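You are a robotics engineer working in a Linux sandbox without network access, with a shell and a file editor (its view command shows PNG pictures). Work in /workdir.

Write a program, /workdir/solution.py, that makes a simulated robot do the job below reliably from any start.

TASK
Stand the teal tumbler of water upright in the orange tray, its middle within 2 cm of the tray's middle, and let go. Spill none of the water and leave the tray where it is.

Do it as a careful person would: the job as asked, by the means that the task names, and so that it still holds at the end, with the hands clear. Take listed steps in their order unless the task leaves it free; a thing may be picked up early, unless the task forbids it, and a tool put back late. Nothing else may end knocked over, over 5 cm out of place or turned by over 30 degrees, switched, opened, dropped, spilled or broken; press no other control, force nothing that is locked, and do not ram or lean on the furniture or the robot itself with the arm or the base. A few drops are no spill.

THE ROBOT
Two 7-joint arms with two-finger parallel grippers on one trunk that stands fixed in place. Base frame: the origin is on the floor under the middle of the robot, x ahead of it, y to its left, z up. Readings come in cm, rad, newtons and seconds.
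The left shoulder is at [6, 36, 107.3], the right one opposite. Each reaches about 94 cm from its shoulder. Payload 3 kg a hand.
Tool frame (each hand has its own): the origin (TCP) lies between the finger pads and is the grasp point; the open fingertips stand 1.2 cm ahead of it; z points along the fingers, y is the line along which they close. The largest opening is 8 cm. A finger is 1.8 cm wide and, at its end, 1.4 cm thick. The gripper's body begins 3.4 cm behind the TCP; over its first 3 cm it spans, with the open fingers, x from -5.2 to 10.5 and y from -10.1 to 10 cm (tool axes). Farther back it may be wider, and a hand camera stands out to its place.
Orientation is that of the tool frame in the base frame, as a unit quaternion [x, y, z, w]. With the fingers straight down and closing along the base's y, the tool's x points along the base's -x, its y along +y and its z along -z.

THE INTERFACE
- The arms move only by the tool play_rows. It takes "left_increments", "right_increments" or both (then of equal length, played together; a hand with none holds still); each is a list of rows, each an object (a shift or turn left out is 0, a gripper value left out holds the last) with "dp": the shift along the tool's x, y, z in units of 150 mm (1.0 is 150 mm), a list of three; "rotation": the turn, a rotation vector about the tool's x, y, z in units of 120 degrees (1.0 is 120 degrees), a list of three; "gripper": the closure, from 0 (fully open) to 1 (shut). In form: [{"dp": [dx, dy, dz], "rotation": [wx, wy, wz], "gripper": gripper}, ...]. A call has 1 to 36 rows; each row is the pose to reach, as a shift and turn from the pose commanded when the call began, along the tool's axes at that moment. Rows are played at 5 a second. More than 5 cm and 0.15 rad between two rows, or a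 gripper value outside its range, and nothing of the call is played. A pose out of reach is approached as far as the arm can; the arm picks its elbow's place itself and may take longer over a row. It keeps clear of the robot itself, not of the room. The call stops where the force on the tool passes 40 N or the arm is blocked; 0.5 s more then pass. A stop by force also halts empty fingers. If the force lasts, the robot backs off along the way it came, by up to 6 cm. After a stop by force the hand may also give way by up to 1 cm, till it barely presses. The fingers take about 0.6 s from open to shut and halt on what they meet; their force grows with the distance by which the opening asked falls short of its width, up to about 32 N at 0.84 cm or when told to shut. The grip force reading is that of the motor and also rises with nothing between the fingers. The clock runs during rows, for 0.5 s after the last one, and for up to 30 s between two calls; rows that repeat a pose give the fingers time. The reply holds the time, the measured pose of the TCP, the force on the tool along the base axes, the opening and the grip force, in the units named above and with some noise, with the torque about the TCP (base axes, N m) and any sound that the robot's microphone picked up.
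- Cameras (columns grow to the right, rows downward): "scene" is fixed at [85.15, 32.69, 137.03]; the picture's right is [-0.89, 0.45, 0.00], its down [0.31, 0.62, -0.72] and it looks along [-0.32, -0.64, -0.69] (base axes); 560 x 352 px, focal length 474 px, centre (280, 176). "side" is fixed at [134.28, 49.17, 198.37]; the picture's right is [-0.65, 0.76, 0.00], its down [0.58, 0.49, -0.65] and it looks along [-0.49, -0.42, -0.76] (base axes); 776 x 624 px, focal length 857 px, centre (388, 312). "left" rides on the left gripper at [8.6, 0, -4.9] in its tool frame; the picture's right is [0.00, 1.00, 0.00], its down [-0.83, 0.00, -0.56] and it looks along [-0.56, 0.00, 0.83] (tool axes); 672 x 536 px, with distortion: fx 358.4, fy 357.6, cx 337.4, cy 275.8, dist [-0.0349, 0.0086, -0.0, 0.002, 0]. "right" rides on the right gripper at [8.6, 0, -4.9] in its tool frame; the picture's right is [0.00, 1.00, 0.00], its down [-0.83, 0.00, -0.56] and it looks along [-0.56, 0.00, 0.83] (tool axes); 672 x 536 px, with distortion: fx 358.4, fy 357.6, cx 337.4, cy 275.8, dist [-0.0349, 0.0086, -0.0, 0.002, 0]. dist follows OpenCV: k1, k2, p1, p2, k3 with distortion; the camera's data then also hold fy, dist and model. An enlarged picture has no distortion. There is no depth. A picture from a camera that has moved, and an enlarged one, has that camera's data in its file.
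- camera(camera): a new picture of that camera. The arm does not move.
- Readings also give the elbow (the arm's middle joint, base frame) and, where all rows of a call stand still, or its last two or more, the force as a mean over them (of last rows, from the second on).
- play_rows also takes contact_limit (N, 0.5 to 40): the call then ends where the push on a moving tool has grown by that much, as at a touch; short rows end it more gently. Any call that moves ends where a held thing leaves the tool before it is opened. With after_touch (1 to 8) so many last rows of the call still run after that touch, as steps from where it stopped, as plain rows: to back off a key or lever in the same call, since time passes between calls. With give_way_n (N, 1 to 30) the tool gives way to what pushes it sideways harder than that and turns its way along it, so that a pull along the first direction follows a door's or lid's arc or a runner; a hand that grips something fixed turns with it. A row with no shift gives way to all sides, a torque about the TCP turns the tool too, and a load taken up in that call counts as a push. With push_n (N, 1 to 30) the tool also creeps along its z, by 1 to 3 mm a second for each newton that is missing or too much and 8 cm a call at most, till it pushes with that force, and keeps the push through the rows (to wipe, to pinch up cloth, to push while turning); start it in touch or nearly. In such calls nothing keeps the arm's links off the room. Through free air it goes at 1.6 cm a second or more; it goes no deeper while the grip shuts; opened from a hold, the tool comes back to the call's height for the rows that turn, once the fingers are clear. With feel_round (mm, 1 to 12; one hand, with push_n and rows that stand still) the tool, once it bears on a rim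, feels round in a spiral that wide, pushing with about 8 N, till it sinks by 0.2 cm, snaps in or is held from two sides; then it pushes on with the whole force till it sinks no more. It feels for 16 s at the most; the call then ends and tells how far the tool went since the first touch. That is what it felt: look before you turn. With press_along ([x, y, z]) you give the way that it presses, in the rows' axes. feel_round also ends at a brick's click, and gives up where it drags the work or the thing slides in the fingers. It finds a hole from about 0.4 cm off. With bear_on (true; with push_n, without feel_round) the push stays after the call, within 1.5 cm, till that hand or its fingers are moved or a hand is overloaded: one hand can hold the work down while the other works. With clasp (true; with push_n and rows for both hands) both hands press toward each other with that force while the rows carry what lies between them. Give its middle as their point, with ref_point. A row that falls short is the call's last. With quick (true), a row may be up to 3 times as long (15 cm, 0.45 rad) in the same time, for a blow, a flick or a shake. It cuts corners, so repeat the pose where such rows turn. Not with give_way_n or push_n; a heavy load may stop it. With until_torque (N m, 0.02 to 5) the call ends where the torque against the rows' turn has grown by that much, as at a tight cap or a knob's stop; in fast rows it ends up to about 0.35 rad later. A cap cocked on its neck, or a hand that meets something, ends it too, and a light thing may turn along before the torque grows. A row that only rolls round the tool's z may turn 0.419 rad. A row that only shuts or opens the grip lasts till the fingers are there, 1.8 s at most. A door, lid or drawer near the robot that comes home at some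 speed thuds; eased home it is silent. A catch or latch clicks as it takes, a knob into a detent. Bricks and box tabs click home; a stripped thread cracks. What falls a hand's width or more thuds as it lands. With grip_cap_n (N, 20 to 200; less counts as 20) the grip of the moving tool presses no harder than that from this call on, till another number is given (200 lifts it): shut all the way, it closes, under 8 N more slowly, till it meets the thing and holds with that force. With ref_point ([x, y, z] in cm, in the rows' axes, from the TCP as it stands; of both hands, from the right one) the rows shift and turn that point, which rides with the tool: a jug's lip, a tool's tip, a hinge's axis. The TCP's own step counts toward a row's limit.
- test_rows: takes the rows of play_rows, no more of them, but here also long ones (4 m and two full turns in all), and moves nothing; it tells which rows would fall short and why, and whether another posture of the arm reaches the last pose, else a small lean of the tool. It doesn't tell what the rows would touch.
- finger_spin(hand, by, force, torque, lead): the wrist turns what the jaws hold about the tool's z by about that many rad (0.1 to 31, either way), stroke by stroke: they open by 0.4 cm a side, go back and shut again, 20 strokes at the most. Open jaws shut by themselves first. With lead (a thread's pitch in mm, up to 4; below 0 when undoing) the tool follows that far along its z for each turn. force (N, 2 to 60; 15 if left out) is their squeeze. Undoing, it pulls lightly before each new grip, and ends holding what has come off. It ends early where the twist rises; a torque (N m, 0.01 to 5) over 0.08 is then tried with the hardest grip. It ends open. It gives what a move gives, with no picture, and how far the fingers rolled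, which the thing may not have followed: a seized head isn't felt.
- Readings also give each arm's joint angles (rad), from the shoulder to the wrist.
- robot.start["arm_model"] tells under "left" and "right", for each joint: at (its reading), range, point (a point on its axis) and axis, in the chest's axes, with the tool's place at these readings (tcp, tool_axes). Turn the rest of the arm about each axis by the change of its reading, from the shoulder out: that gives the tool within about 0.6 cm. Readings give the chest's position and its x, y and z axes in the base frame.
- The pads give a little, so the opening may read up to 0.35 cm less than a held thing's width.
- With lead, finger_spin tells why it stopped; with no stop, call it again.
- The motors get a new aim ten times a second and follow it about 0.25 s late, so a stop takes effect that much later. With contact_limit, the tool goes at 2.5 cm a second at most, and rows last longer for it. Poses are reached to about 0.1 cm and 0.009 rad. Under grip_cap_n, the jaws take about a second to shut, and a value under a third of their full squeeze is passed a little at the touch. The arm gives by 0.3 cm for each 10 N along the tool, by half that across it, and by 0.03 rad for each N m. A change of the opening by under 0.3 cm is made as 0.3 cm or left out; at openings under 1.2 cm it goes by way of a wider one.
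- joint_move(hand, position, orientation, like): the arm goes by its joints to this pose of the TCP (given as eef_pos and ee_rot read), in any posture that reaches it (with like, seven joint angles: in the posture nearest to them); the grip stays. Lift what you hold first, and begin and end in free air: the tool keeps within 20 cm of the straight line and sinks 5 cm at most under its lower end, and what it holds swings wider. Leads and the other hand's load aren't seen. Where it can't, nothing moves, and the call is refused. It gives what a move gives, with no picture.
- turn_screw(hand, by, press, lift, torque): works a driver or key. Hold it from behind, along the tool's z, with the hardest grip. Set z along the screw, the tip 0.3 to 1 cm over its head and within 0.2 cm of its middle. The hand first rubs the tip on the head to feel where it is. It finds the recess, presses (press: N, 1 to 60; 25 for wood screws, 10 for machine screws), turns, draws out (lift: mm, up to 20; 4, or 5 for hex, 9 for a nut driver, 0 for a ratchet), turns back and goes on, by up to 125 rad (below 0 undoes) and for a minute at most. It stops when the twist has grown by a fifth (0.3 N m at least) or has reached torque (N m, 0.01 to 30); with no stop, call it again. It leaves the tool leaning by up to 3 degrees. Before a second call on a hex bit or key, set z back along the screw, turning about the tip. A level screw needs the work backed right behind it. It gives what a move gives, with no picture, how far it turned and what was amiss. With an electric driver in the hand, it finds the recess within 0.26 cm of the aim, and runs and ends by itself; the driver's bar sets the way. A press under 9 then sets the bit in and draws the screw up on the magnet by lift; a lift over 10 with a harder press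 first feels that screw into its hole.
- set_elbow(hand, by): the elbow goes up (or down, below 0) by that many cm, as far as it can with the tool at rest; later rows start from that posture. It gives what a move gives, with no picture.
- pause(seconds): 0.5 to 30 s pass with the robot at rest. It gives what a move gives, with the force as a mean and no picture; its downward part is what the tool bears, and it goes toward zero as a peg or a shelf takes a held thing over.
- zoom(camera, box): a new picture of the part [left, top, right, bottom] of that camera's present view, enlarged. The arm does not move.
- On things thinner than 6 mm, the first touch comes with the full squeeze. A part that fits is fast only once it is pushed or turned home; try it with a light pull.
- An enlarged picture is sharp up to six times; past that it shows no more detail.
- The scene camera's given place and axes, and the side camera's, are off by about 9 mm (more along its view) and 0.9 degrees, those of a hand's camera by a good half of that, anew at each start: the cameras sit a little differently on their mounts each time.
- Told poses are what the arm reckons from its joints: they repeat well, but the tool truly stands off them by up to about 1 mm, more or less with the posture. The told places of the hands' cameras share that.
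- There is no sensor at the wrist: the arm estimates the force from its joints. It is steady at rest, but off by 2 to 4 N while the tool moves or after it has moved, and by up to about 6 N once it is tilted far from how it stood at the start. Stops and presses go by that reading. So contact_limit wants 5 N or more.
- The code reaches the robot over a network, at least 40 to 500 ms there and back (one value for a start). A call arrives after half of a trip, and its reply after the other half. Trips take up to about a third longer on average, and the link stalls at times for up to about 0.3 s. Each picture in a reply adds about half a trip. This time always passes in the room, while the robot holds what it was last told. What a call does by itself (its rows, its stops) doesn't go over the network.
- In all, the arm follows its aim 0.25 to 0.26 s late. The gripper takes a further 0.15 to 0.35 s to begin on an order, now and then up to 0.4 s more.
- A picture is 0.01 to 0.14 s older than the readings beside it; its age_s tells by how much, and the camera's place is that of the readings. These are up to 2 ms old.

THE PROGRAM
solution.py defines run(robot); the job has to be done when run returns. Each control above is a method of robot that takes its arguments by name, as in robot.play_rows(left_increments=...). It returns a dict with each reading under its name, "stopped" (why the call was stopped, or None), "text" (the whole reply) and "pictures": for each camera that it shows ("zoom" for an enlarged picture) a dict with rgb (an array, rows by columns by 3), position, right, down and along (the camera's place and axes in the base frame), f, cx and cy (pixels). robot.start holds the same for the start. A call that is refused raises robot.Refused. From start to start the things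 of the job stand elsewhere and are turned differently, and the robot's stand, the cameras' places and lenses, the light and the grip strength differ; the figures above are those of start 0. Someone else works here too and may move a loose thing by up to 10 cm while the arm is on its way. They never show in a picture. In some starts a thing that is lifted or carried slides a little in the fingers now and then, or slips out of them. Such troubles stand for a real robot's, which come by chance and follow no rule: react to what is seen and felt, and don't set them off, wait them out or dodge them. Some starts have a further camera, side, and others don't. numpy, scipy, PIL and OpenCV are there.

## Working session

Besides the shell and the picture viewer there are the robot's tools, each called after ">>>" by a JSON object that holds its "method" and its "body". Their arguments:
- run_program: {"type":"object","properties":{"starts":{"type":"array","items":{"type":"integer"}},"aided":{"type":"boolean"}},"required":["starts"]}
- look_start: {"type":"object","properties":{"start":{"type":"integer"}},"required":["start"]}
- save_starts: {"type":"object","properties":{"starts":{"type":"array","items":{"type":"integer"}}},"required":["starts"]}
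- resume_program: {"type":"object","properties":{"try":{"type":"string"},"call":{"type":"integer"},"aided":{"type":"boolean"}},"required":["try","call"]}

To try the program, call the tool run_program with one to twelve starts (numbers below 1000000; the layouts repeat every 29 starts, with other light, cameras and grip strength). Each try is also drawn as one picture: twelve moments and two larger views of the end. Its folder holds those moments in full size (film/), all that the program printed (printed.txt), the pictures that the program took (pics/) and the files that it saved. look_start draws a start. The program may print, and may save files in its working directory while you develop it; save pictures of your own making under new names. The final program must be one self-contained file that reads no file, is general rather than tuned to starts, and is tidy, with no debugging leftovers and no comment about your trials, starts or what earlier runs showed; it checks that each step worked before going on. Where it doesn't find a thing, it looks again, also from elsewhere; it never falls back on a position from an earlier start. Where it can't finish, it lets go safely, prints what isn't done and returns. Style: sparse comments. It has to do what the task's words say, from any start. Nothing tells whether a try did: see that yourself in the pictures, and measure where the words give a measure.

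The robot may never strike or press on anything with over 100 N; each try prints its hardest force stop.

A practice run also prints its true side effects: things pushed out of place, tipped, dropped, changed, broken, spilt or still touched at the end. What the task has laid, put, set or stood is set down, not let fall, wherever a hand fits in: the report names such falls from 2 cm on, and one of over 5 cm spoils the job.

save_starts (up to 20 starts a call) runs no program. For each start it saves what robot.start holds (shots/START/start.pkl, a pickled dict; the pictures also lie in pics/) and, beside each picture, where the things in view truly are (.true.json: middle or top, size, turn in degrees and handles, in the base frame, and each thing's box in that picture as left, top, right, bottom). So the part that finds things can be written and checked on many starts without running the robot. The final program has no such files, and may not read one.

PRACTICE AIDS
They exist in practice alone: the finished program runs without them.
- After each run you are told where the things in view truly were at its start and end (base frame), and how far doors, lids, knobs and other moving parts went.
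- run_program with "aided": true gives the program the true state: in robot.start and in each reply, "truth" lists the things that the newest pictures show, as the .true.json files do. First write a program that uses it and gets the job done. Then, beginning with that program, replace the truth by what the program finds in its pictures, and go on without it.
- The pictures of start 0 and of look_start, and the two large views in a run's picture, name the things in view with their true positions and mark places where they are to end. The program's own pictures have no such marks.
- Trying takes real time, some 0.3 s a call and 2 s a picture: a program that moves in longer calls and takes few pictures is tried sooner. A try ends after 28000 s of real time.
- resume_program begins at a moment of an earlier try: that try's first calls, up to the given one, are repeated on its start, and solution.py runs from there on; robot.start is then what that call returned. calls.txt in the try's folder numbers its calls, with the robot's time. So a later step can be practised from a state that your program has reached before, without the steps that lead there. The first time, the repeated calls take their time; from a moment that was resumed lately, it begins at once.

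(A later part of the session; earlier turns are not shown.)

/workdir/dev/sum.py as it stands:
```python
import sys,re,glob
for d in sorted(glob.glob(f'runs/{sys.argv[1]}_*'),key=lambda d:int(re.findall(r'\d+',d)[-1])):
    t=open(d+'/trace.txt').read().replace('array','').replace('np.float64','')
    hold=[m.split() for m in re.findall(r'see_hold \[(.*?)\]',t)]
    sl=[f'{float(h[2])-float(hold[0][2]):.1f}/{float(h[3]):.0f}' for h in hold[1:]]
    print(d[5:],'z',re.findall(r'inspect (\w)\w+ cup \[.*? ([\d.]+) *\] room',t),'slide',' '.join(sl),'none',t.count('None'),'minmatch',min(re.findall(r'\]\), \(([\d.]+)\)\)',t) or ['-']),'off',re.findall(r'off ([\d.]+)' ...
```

>>> {"method": "run_program", "body": {"starts": [16,17,18,19,21,22,23,24,26,27,28,35]}}

```text
start 16: the program ran to its end; ended at 79 s after 45 calls; force stops 0; side effects: none; picture: runs/008_start16/film.png
truly, at the start (base frame, cm): teal tumbler middle [71.3, -4.5, 70.1], turned 36.0 degrees; tray top [67.0, 33.9, 65.5], turned -84.0 degrees; orange tray middle [67.0, 33.9, 68.0], turned -84.0 degrees; flush knob middle [76.5, 12.2, 104.4], slid to -0.0 (shut 0.0, open 0.8); washer inlet knob middle [73.2, -43.5, 100.0], turned to 0.0 degrees (shut 0.0, open 90.0); inlet hose middle [73.7, -41.5, 60.9]
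truly, at the end (base frame, cm): teal tumbler middle [66.9, 34.0, 70.5], turned 36.0 degrees; tray top [67.0, 33.9, 65.5], turned -84.0 degrees; orange tray middle [67.0, 33.9, 68.0], turned -84.0 degrees; washer inlet knob middle [73.2, -43.5, 100.0], turned to 0.0 degrees (shut 0.0, open 90.0); flush knob middle [76.5, 12.2, 104.4], slid to -0.0 (shut 0.0, open 0.8); angle valve knob middle [58.9, 38.2, 45.9], turned to 0.0 degrees (shut 0.0, open 90.0); hand spray lever middle [62.9, 43.8, 47.3], turned to -0.0 degrees (shut 0.0, open 8.0); chrome hand spray middle [60.1, 43.8, 45.1], turned -90.0 degrees
truly, parts that move: flush knob slides from 0 (shut) to 8 (open) mm: -0 at the start, -0 to -0 on the way, -0 at the end; washer inlet knob turns from 0 (shut) to 90 (open) degrees: 0 at the start, 0 to 0 on the way, 0 at the end; toilet seat turns from 0 (shut) to 96 (open) degrees: -0 at the start, -0 to -0 on the way, -0 at the end; toilet lid turns from 0 (shut) to 98 (open) degrees: -0 at the start, -0 to -0 on the way, -0 at the end; hand spray lever turns from 0 (shut) to 8 (open) degrees: -0 at the start, -0 to -0 on the way, -0 at the end; angle valve knob turns from 0 (shut) to 90 (open) degrees: 0 at the start, 0 to 0 on the way, 0 at the end
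Done: the tumbler stands in the middle of the tray.

start 17: the program ran to its end; ended at 73 s after 44 calls; force stops 0; side effects: none; picture: runs/008_start17/film.png
truly, at the start (base frame, cm): teal tumbler middle [57.6, -32.5, 70.1], turned -81.0 degrees; tray top [80.8, -9.7, 65.5], turned -136.0 degrees; orange tray middle [80.8, -9.7, 68.0], turned -136.0 degrees; flush knob middle [69.8, -31.3, 104.4], slid to -0.0 (shut 0.0, open 0.8); washer inlet knob middle [28.1, -68.4, 100.0], turned to 0.0 degrees (shut 0.0, open 90.0); inlet hose middle [29.9, -67.3, 60.9]; angle valve knob middle [75.7, -0.4, 45.9], turned to 0.0 degrees (shut 0.0, open 90.0)
truly, at the end (base frame, cm): teal tumbler middle [80.8, -9.3, 70.5], turned -81.0 degrees; tray top [80.8, -9.7, 65.5], turned -136.0 degrees; orange tray middle [80.8, -9.7, 68.0], turned -136.0 degrees; flush knob middle [69.8, -31.3, 104.4], slid to -0.0 (shut 0.0, open 0.8); hand spray lever middle [82.5, 0.7, 47.3], turned to -0.0 degrees (shut 0.0, open 8.0); angle valve knob middle [75.7, -0.4, 45.9], turned to 0.0 degrees (shut 0.0, open 90.0); chrome hand spray middle [80.5, 2.6, 45.1], turned -135.0 degrees
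truly, parts that move: flush knob slides from 0 (shut) to 8 (open) mm: -0 at the start, -0 to -0 on the way, -0 at the end; washer inlet knob turns from 0 (shut) to 90 (open) degrees: 0 at the start, 0 to 0 on the way, 0 at the end; angle valve knob turns from 0 (shut) to 90 (open) degrees: 0 at the start, 0 to 0 on the way, 0 at the end; toilet lid turns from 0 (shut) to 98 (open) degrees: -0 at the start, -0 to -0 on the way, -0 at the end; toilet seat turns from 0 (shut) to 96 (open) degrees: -0 at the start, -0 to -0 on the way, -0 at the end; hand spray lever turns from 0 (shut) to 8 (open) degrees: -0 at the start, -0 to -0 on the way, -0 at the end
Done: the tumbler stands in the middle of the tray.

start 18: the program ran to its end; ended at 80 s after 45 calls; force stops 0; side effects: none; picture: runs/008_start18/film.png
truly, at the start (base frame, cm): teal tumbler middle [72.8, 3.7, 70.1], turned -27.0 degrees; tray top [69.0, 30.2, 65.5], turned -91.0 degrees; washer lid middle [42.2, -73.0, 62.4], turned to -0.0 degrees (shut 0.0, open 104.0); wash timer middle [70.1, -69.2, 64.1], turned to 0.0 degrees (shut 0.0, open 270.0); orange tray middle [69.0, 30.2, 68.0], turned -91.0 degrees; drain dial middle [70.1, -85.0, 64.1], turned to 0.0 degrees (shut 0.0, open 60.0); inlet hose middle [73.7, -46.5, 60.9]
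truly, at the end (base frame, cm): teal tumbler middle [68.9, 30.2, 70.5], turned -26.0 degrees; tray top [69.0, 30.2, 65.5], turned -91.0 degrees; orange tray middle [69.0, 30.2, 68.0], turned -91.0 degrees; flush knob middle [76.5, 7.2, 104.4], slid to -0.0 (shut 0.0, open 0.8); hand spray lever middle [62.9, 38.8, 47.3], turned to -0.0 degrees (shut 0.0, open 8.0); angle valve knob middle [58.9, 33.2, 45.9], turned to 0.0 degrees (shut 0.0, open 90.0); chrome hand spray middle [60.1, 38.8, 45.1], turned -90.0 degrees
truly, parts that move: washer lid turns from 0 (shut) to 104 (open) degrees: -0 at the start, -0 to -0 on the way, -0 at the end; wash timer turns from 0 (shut) to 270 (open) degrees: 0 at the start, 0 to 0 on the way, 0 at the end; drain dial turns from 0 (shut) to 60 (open) degrees: 0 at the start, 0 to 0 on the way, 0 at the end; flush knob slides from 0 (shut) to 8 (open) mm: -0 at the start, -0 to -0 on the way, -0 at the end; angle valve knob turns from 0 (shut) to 90 (open) degrees: 0 at the start, 0 to 0 on the way, 0 at the end; toilet lid turns from 0 (shut) to 98 (open) degrees: -0 at the start, -0 to -0 on the way, -0 at the end; toilet seat turns from 0 (shut) to 96 (open) degrees: -0 at the start, -0 to -0 on the way, -0 at the end; hand spray lever turns from 0 (shut) to 8 (open) degrees: -0 at the start, -0 to -0 on the way, -0 at the end
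Done: the tumbler stands in the middle of the tray.

start 19: the program ran to its end; ended at 130 s after 83 calls; force stops 0; side effects: spilled 3 ml or g; something was spilt; picture: runs/008_start19/film.png
truly, at the start (base frame, cm): teal tumbler middle [54.2, -36.8, 70.1], turned 76.0 degrees; tray top [80.8, -9.7, 65.5], turned -136.0 degrees; flush knob middle [69.8, -31.3, 104.4], slid to -0.0 (shut 0.0, open 0.8); orange tray middle [80.8, -9.7, 68.0], turned -136.0 degrees
truly, at the end (base frame, cm): teal tumbler middle [81.0, -9.5, 70.5], turned 85.0 degrees; tray top [80.8, -9.7, 65.5], turned -136.0 degrees; orange tray middle [80.8, -9.7, 68.0], turned -136.0 degrees; flush knob middle [69.8, -31.3, 104.4], slid to -0.0 (shut 0.0, open 0.8); hand spray lever middle [82.5, 0.7, 47.3], turned to -0.0 degrees (shut 0.0, open 8.0); angle valve knob middle [75.7, -0.4, 45.9], turned to 0.0 degrees (shut 0.0, open 90.0); chrome hand spray middle [80.5, 2.6, 45.1], turned -135.0 degrees
truly, parts that move: flush knob slides from 0 (shut) to 8 (open) mm: -0 at the start, -0 to -0 on the way, -0 at the end; toilet seat turns from 0 (shut) to 96 (open) degrees: -0 at the start, -0 to -0 on the way, -0 at the end; toilet lid turns from 0 (shut) to 98 (open) degrees: -0 at the start, -0 to -0 on the way, -0 at the end; angle valve knob turns from 0 (shut) to 90 (open) degrees: 0 at the start, 0 to 0 on the way, 0 at the end; hand spray lever turns from 0 (shut) to 8 (open) degrees: -0 at the start, -0 to -0 on the way, -0 at the end
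Trying again: the right hand did not get there (stopped in row 7 (right hand): the held thing left the tool; the commanded pose is now the measured one)
Done: the tumbler stands in the middle of the tray.

start 21: the program ran to its end; ended at 83 s after 48 calls; force stops 0; side effects: none; picture: runs/008_start21/film.png
truly, at the start (base frame, cm): teal tumbler middle [77.2, -8.0, 70.1], turned -140.0 degrees; tray top [73.8, 31.6, 65.5], turned -91.0 degrees; washer inlet knob middle [78.2, -48.5, 100.0], turned to 0.0 degrees (shut 0.0, open 90.0); orange tray middle [73.8, 31.6, 68.0], turned -91.0 degrees; flush knob middle [81.5, 7.2, 104.4], slid to -0.0 (shut 0.0, open 0.8); inlet hose middle [78.7, -46.5, 60.9]
truly, at the end (base frame, cm): teal tumbler middle [73.7, 31.6, 70.5], turned -141.0 degrees; orange tray middle [73.8, 31.6, 68.0], turned -91.0 degrees; flush knob middle [81.5, 7.2, 104.4], slid to -0.0 (shut 0.0, open 0.8); washer inlet knob middle [78.2, -48.5, 100.0], turned to 0.0 degrees (shut 0.0, open 90.0); hand spray lever middle [67.9, 38.8, 47.3], turned to -0.0 degrees (shut 0.0, open 8.0); angle valve knob middle [63.9, 33.2, 45.9], turned to 0.0 degrees (shut 0.0, open 90.0); chrome hand spray middle [65.1, 38.8, 45.1], turned -90.0 degrees
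truly, parts that move: washer inlet knob turns from 0 (shut) to 90 (open) degrees: 0 at the start, 0 to 0 on the way, 0 at the end; flush knob slides from 0 (shut) to 8 (open) mm: -0 at the start, -0 to -0 on the way, -0 at the end; toilet seat turns from 0 (shut) to 96 (open) degrees: -0 at the start, -0 to -0 on the way, -0 at the end; toilet lid turns from 0 (shut) to 98 (open) degrees: -0 at the start, -0 to -0 on the way, -0 at the end; hand spray lever turns from 0 (shut) to 8 (open) degrees: -0 at the start, -0 to -0 on the way, -0 at the end; angle valve knob turns from 0 (shut) to 90 (open) degrees: 0 at the start, 0 to 0 on the way, 0 at the end
Done: the tumbler stands in the middle of the tray.

start 22: the program ran to its end; ended at 74 s after 44 calls; force stops 0; side effects: none; picture: runs/008_start22/film.png
truly, at the start (base frame, cm): teal tumbler middle [73.9, 2.5, 70.1], turned 168.0 degrees; tray top [68.9, 40.3, 65.5], turned -91.0 degrees; orange tray middle [68.9, 40.3, 68.0], turned -91.0 degrees; flush knob middle [76.5, 17.2, 104.4], slid to -0.0 (shut 0.0, open 0.8); washer inlet knob middle [73.2, -38.5, 100.0], turned to 0.0 degrees (shut 0.0, open 90.0); angle valve knob middle [58.9, 43.2, 45.9], turned to 0.0 degrees (shut 0.0, open 90.0); hand spray lever middle [62.9, 48.8, 47.3], turned to -0.0 degrees (shut 0.0, open 8.0); chrome hand spray middle [60.1, 48.8, 45.1], turned -90.0 degrees; inlet hose middle [73.7, -36.5, 60.9]
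truly, at the end (base frame, cm): teal tumbler middle [68.9, 40.5, 70.5], turned 168.0 degrees; tray top [69.0, 40.3, 65.5], turned -91.0 degrees; orange tray middle [69.0, 40.3, 68.0], turned -91.0 degrees; washer inlet knob middle [73.2, -38.5, 100.0], turned to 0.0 degrees (shut 0.0, open 90.0); flush knob middle [76.5, 17.2, 104.4], slid to -0.0 (shut 0.0, open 0.8); hand spray lever middle [62.9, 48.8, 47.3], turned to -0.0 degrees (shut 0.0, open 8.0); angle valve knob middle [58.9, 43.2, 45.9], turned to 0.0 degrees (shut 0.0, open 90.0); chrome hand spray middle [60.1, 48.8, 45.1], turned -90.0 degrees
truly, parts that move: flush knob slides from 0 (shut) to 8 (open) mm: -0 at the start, -0 to -0 on the way, -0 at the end; washer inlet knob turns from 0 (shut) to 90 (open) degrees: 0 at the start, 0 to 0 on the way, 0 at the end; angle valve knob turns from 0 (shut) to 90 (open) degrees: 0 at the start, 0 to 0 on the way, 0 at the end; hand spray lever turns from 0 (shut) to 8 (open) degrees: -0 at the start, -0 to -0 on the way, -0 at the end
Done: the tumbler stands in the middle of the tray.

start 23: the program ran to its end; ended at 81 s after 46 calls; force stops 0; side effects: none; picture: runs/008_start23/film.png
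truly, at the start (base frame, cm): teal tumbler middle [66.0, -26.4, 70.1], turned 29.0 degrees; tray top [80.8, -9.7, 65.5], turned -136.0 degrees; flush knob middle [69.8, -31.3, 104.4], slid to -0.0 (shut 0.0, open 0.8); orange tray middle [80.8, -9.7, 68.0], turned -136.0 degrees
truly, at the end (base frame, cm): teal tumbler middle [80.7, -9.6, 70.5], turned 30.0 degrees; tray top [80.8, -9.7, 65.5], turned -136.0 degrees; orange tray middle [80.8, -9.7, 68.0], turned -136.0 degrees; flush knob middle [69.8, -31.3, 104.4], slid to -0.0 (shut 0.0, open 0.8); hand spray lever middle [82.5, 0.7, 47.3], turned to -0.0 degrees (shut 0.0, open 8.0); angle valve knob middle [75.7, -0.4, 45.9], turned to 0.0 degrees (shut 0.0, open 90.0); chrome hand spray middle [80.5, 2.6, 45.1], turned -135.0 degrees
truly, parts that move: flush knob slides from 0 (shut) to 8 (open) mm: -0 at the start, -0 to -0 on the way, -0 at the end; angle valve knob turns from 0 (shut) to 90 (open) degrees: 0 at the start, 0 to 0 on the way, 0 at the end; toilet lid turns from 0 (shut) to 98 (open) degrees: -0 at the start, -0 to -0 on the way, -0 at the end; toilet seat turns from 0 (shut) to 96 (open) degrees: -0 at the start, -0 to -0 on the way, -0 at the end; hand spray lever turns from 0 (shut) to 8 (open) degrees: -0 at the start, -0 to -0 on the way, -0 at the end
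Done: the tumbler stands in the middle of the tray.

start 24: the program ran to its end; ended at 79 s after 45 calls; force stops 0; side effects: none; picture: runs/008_start24/film.png
truly, at the start (base frame, cm): teal tumbler middle [78.0, 2.9, 70.1], turned 57.0 degrees; tray top [74.0, 35.2, 65.5], turned -91.0 degrees; flush knob middle [81.5, 12.2, 104.4], slid to -0.0 (shut 0.0, open 0.8); orange tray middle [74.0, 35.2, 68.0], turned -91.0 degrees; inlet hose middle [78.7, -41.5, 60.9]
truly, at the end (base frame, cm): teal tumbler middle [74.0, 35.4, 70.5], turned 56.0 degrees; tray top [74.0, 35.2, 65.5], turned -91.0 degrees; orange tray middle [74.0, 35.2, 68.0], turned -91.0 degrees; flush knob middle [81.5, 12.2, 104.4], slid to -0.0 (shut 0.0, open 0.8); hand spray lever middle [67.9, 43.8, 47.3], turned to -0.0 degrees (shut 0.0, open 8.0); angle valve knob middle [63.9, 38.2, 45.9], turned to 0.0 degrees (shut 0.0, open 90.0); chrome hand spray middle [65.1, 43.8, 45.1], turned -90.0 degrees
truly, parts that move: flush knob slides from 0 (shut) to 8 (open) mm: -0 at the start, -0 to -0 on the way, -0 at the end; toilet seat turns from 0 (shut) to 96 (open) degrees: -0 at the start, -0 to -0 on the way, -0 at the end; toilet lid turns from 0 (shut) to 98 (open) degrees: -0 at the start, -0 to -0 on the way, -0 at the end; hand spray lever turns from 0 (shut) to 8 (open) degrees: -0 at the start, -0 to -0 on the way, -0 at the end; angle valve knob turns from 0 (shut) to 90 (open) degrees: 0 at the start, 0 to 0 on the way, 0 at the end
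Done: the tumbler stands in the middle of the tray.

start 26: the program ran to its end; ended at 143 s after 83 calls; force stops 0; side effects: none; picture: runs/008_start26/film.png
truly, at the start (base frame, cm): teal tumbler middle [56.5, -32.4, 70.1], turned -96.0 degrees; tray top [80.8, -9.7, 65.5], turned -136.0 degrees; flush knob middle [69.8, -31.3, 104.4], slid to -0.0 (shut 0.0, open 0.8); washer inlet knob middle [28.1, -68.4, 100.0], turned to 0.0 degrees (shut 0.0, open 90.0); orange tray middle [80.8, -9.7, 68.0], turned -136.0 degrees
truly, at the end (base frame, cm): teal tumbler middle [80.8, -9.6, 70.5], turned -112.0 degrees; tray top [80.8, -9.7, 65.5], turned -136.0 degrees; orange tray middle [80.8, -9.7, 68.0], turned -136.0 degrees; flush knob middle [69.8, -31.3, 104.4], slid to -0.0 (shut 0.0, open 0.8); hand spray lever middle [82.5, 0.7, 47.3], turned to -0.0 degrees (shut 0.0, open 8.0); angle valve knob middle [75.7, -0.4, 45.9], turned to 0.0 degrees (shut 0.0, open 90.0); chrome hand spray middle [80.5, 2.6, 45.1], turned -135.0 degrees
truly, parts that move: flush knob slides from 0 (shut) to 8 (open) mm: -0 at the start, -0 to -0 on the way, -0 at the end; washer inlet knob turns from 0 (shut) to 90 (open) degrees: 0 at the start, 0 to 0 on the way, 0 at the end; toilet lid turns from 0 (shut) to 98 (open) degrees: -0 at the start, -0 to -0 on the way, -0 at the end; toilet seat turns from 0 (shut) to 96 (open) degrees: -0 at the start, -0 to -0 on the way, -0 at the end; angle valve knob turns from 0 (shut) to 90 (open) degrees: 0 at the start, 0 to 0 on the way, 0 at the end; hand spray lever turns from 0 (shut) to 8 (open) degrees: -0 at the start, -0 to -0 on the way, -0 at the end
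Trying again: the right hand did not get there (stopped in row 7 (right hand): the held thing left the tool; the commanded pose is now the measured one)
Done: the tumbler stands in the middle of the tray.

start 27: the program ran to its end; ended at 80 s after 48 calls; force stops 0; side effects: none; picture: runs/008_start27/film.png
truly, at the start (base frame, cm): teal tumbler middle [73.7, -9.0, 70.1], turned -162.0 degrees; tray top [68.9, 35.3, 65.5], turned -91.0 degrees; washer lid middle [42.2, -68.0, 62.4], turned to -0.0 degrees (shut 0.0, open 104.0); washer inlet knob middle [73.2, -43.5, 100.0], turned to 0.0 degrees (shut 0.0, open 90.0); wash timer middle [70.1, -64.2, 64.1], turned to 0.0 degrees (shut 0.0, open 270.0); drain dial middle [70.1, -80.0, 64.1], turned to 0.0 degrees (shut 0.0, open 60.0); flush knob middle [76.5, 12.2, 104.4], slid to -0.0 (shut 0.0, open 0.8); orange tray middle [68.9, 35.3, 68.0], turned -91.0 degrees; inlet hose middle [73.7, -41.5, 60.9]
truly, at the end (base frame, cm): teal tumbler middle [68.8, 35.2, 70.5], turned -162.0 degrees; tray top [69.0, 35.2, 65.5], turned -91.0 degrees; orange tray middle [69.0, 35.2, 68.0], turned -91.0 degrees; washer inlet knob middle [73.2, -43.5, 100.0], turned to 0.0 degrees (shut 0.0, open 90.0); flush knob middle [76.5, 12.2, 104.4], slid to -0.0 (shut 0.0, open 0.8); angle valve knob middle [58.9, 38.2, 45.9], turned to 0.0 degrees (shut 0.0, open 90.0); hand spray lever middle [62.9, 43.8, 47.3], turned to -0.0 degrees (shut 0.0, open 8.0); chrome hand spray middle [60.1, 43.8, 45.1], turned -90.0 degrees
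truly, parts that move: washer lid turns from 0 (shut) to 104 (open) degrees: -0 at the start, -0 to -0 on the way, -0 at the end; washer inlet knob turns from 0 (shut) to 90 (open) degrees: 0 at the start, 0 to 0 on the way, 0 at the end; wash timer turns from 0 (shut) to 270 (open) degrees: 0 at the start, 0 to 0 on the way, 0 at the end; drain dial turns from 0 (shut) to 60 (open) degrees: 0 at the start, 0 to 0 on the way, 0 at the end; flush knob slides from 0 (shut) to 8 (open) mm: -0 at the start, -0 to -0 on the way, -0 at the end; angle valve knob turns from 0 (shut) to 90 (open) degrees: 0 at the start, 0 to 0 on the way, 0 at the end; hand spray lever turns from 0 (shut) to 8 (open) degrees: -0 at the start, -0 to -0 on the way, -0 at the end
Done: the tumbler stands in the middle of the tray.

start 28: the program ran to its end; ended at 79 s after 44 calls; force stops 0; side effects: none; picture: runs/008_start28/film.png
truly, at the start (base frame, cm): teal tumbler middle [70.0, -1.8, 70.1], turned -92.0 degrees; tray top [63.9, 40.3, 65.5], turned -91.0 degrees; orange tray middle [63.9, 40.3, 68.0], turned -91.0 degrees; flush knob middle [71.5, 17.2, 104.4], slid to -0.0 (shut 0.0, open 0.8); hand spray lever middle [57.9, 48.8, 47.3], turned to -0.0 degrees (shut 0.0, open 8.0); chrome hand spray middle [55.1, 48.8, 45.1], turned -90.0 degrees; angle valve knob middle [53.9, 43.2, 45.9], turned to 0.0 degrees (shut 0.0, open 90.0)
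truly, at the end (base frame, cm): teal tumbler middle [64.2, 40.4, 70.5], turned -92.0 degrees; tray top [63.9, 40.3, 65.5], turned -91.0 degrees; orange tray middle [63.9, 40.3, 68.0], turned -91.0 degrees; flush knob middle [71.5, 17.2, 104.4], slid to -0.0 (shut 0.0, open 0.8); hand spray lever middle [57.9, 48.8, 47.3], turned to -0.0 degrees (shut 0.0, open 8.0); angle valve knob middle [53.9, 43.2, 45.9], turned to 0.0 degrees (shut 0.0, open 90.0); chrome hand spray middle [55.1, 48.8, 45.1], turned -90.0 degrees
truly, parts that move: flush knob slides from 0 (shut) to 8 (open) mm: -0 at the start, -0 to -0 on the way, -0 at the end; hand spray lever turns from 0 (shut) to 8 (open) degrees: -0 at the start, -0 to -0 on the way, -0 at the end; angle valve knob turns from 0 (shut) to 90 (open) degrees: 0 at the start, 0 to 0 on the way, 0 at the end
Done: the tumbler stands in the middle of the tray.

start 35: the program ran to its end; ended at 73 s after 44 calls; force stops 0; side effects: none; picture: runs/008_start35/film.png
truly, at the start (base frame, cm): teal tumbler middle [64.6, 2.5, 70.1], turned -177.0 degrees; tray top [63.9, 40.3, 65.5], turned -91.0 degrees; orange tray middle [63.9, 40.3, 68.0], turned -91.0 degrees; flush knob middle [71.5, 17.2, 104.4], slid to -0.0 (shut 0.0, open 0.8); inlet hose middle [68.7, -36.5, 60.9]; hand spray lever middle [57.9, 48.8, 47.3], turned to -0.0 degrees (shut 0.0, open 8.0); chrome hand spray middle [55.1, 48.8, 45.1], turned -90.0 degrees; angle valve knob middle [53.9, 43.2, 45.9], turned to 0.0 degrees (shut 0.0, open 90.0)
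truly, at the end (base frame, cm): teal tumbler middle [64.1, 40.4, 70.5], turned -177.0 degrees; tray top [63.9, 40.2, 65.5], turned -91.0 degrees; orange tray middle [63.9, 40.2, 68.0], turned -91.0 degrees; flush knob middle [71.5, 17.2, 104.4], slid to -0.0 (shut 0.0, open 0.8); hand spray lever middle [57.9, 48.8, 47.3], turned to -0.0 degrees (shut 0.0, open 8.0); angle valve knob middle [53.9, 43.2, 45.9], turned to 0.0 degrees (shut 0.0, open 90.0); chrome hand spray middle [55.1, 48.8, 45.1], turned -90.0 degrees
truly, parts that move: flush knob slides from 0 (shut) to 8 (open) mm: -0 at the start, -0 to -0 on the way, -0 at the end; hand spray lever turns from 0 (shut) to 8 (open) degrees: -0 at the start, -0 to -0 on the way, -0 at the end; angle valve knob turns from 0 (shut) to 90 (open) degrees: 0 at the start, 0 to 0 on the way, 0 at the end; toilet lid turns from 0 (shut) to 98 (open) degrees: -0 at the start, -0 to -0 on the way, -0 at the end; toilet seat turns from 0 (shut) to 96 (open) degrees: -0 at the start, -0 to -0 on the way, -0 at the end
Done: the tumbler stands in the middle of the tray.
```

```bash
cd /workdir && python dev/sum.py 008
```

```text
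008_start16 z [('l', '65.1')] slide 0.1/-1 0.1/-1 0.0/-1 none 0 minmatch 0.77 off ['0.13'] [] touch 1
008_start17 z [('r', '64.99')] slide 0.0/-1 0.0/-1 0.0/-1 none 0 minmatch 0.74 off ['0.17'] [] touch 1
008_start18 z [('l', '65.32')] slide 0.0/-0 -0.0/-0 0.0/-1 none 0 minmatch 0.75 off ['0.07'] [] touch 1
008_start19 z [('r', '65.2'), ('r', '65.08')] slide 0.1/-1 0.0/-0 0.1/-0 0.1/-0 0.1/-0 none 0 minmatch 0.73 off ['0.34'] ['   call 33 stopped: stopped in row 7 (right hand): the held thing left the tool; the commanded pose is now the', '[33] carry TROUBLE the right hand did not get there (stopped in row 7 (right hand): the held thing left the tool; the commanded pose is now the measured one)'] touch 1
008_start21 z [('l', '65.19')] slide 0.0/-1 0.0/-1 -0.0/-1 0.0/-0 none 0 minmatch 0.8 off ['0.08'] [] touch 1
008_start22 z [('l', '64.99')] slide 0.0/-1 -0.0/-0 0.0/-0 none 0 minmatch 0.73 off ['0.17'] [] touch 1
008_start23 z [('r', '65.1')] slide 0.0/-0 0.1/-1 0.0/-0 none 0 minmatch 0.69 off ['0.14'] [] touch 1
008_start24 z [('l', '65.12')] slide 0.0/-0 0.1/-1 0.1/-1 none 0 minmatch 0.72 off ['0.24'] [] touch 1
008_start26 z [('r', '65.34'), ('r', '65.11')] slide 0.1/-1 0.1/-1 0.1/-1 0.2/-2 none 0 minmatch 0.72 off ['0.09'] ['   call 32 stopped: stopped in row 7 (right hand): the held thing left the tool; the commanded pose is now the', '[32] carry TROUBLE the right hand did not get there (stopped in row 7 (right hand): the held thing left the tool; the commanded pose is now the measured one)'] touch 1
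008_start27 z [('l', '65.18')] slide 0.1/-1 0.0/-0 0.1/-0 0.0/-0 none 0 minmatch 0.67 off ['0.16'] [] touch 1
008_start28 z [('l', '65.32')] slide 0.0/-0 0.0/-0 0.0/-0 none 0 minmatch 0.77 off ['0.27'] [] touch 1
008_start35 z [('l', '65.07')] slide 0.1/-1 0.0/-1 0.0/-1 none 0 minmatch 0.77 off ['0.30'] [] touch 1
```

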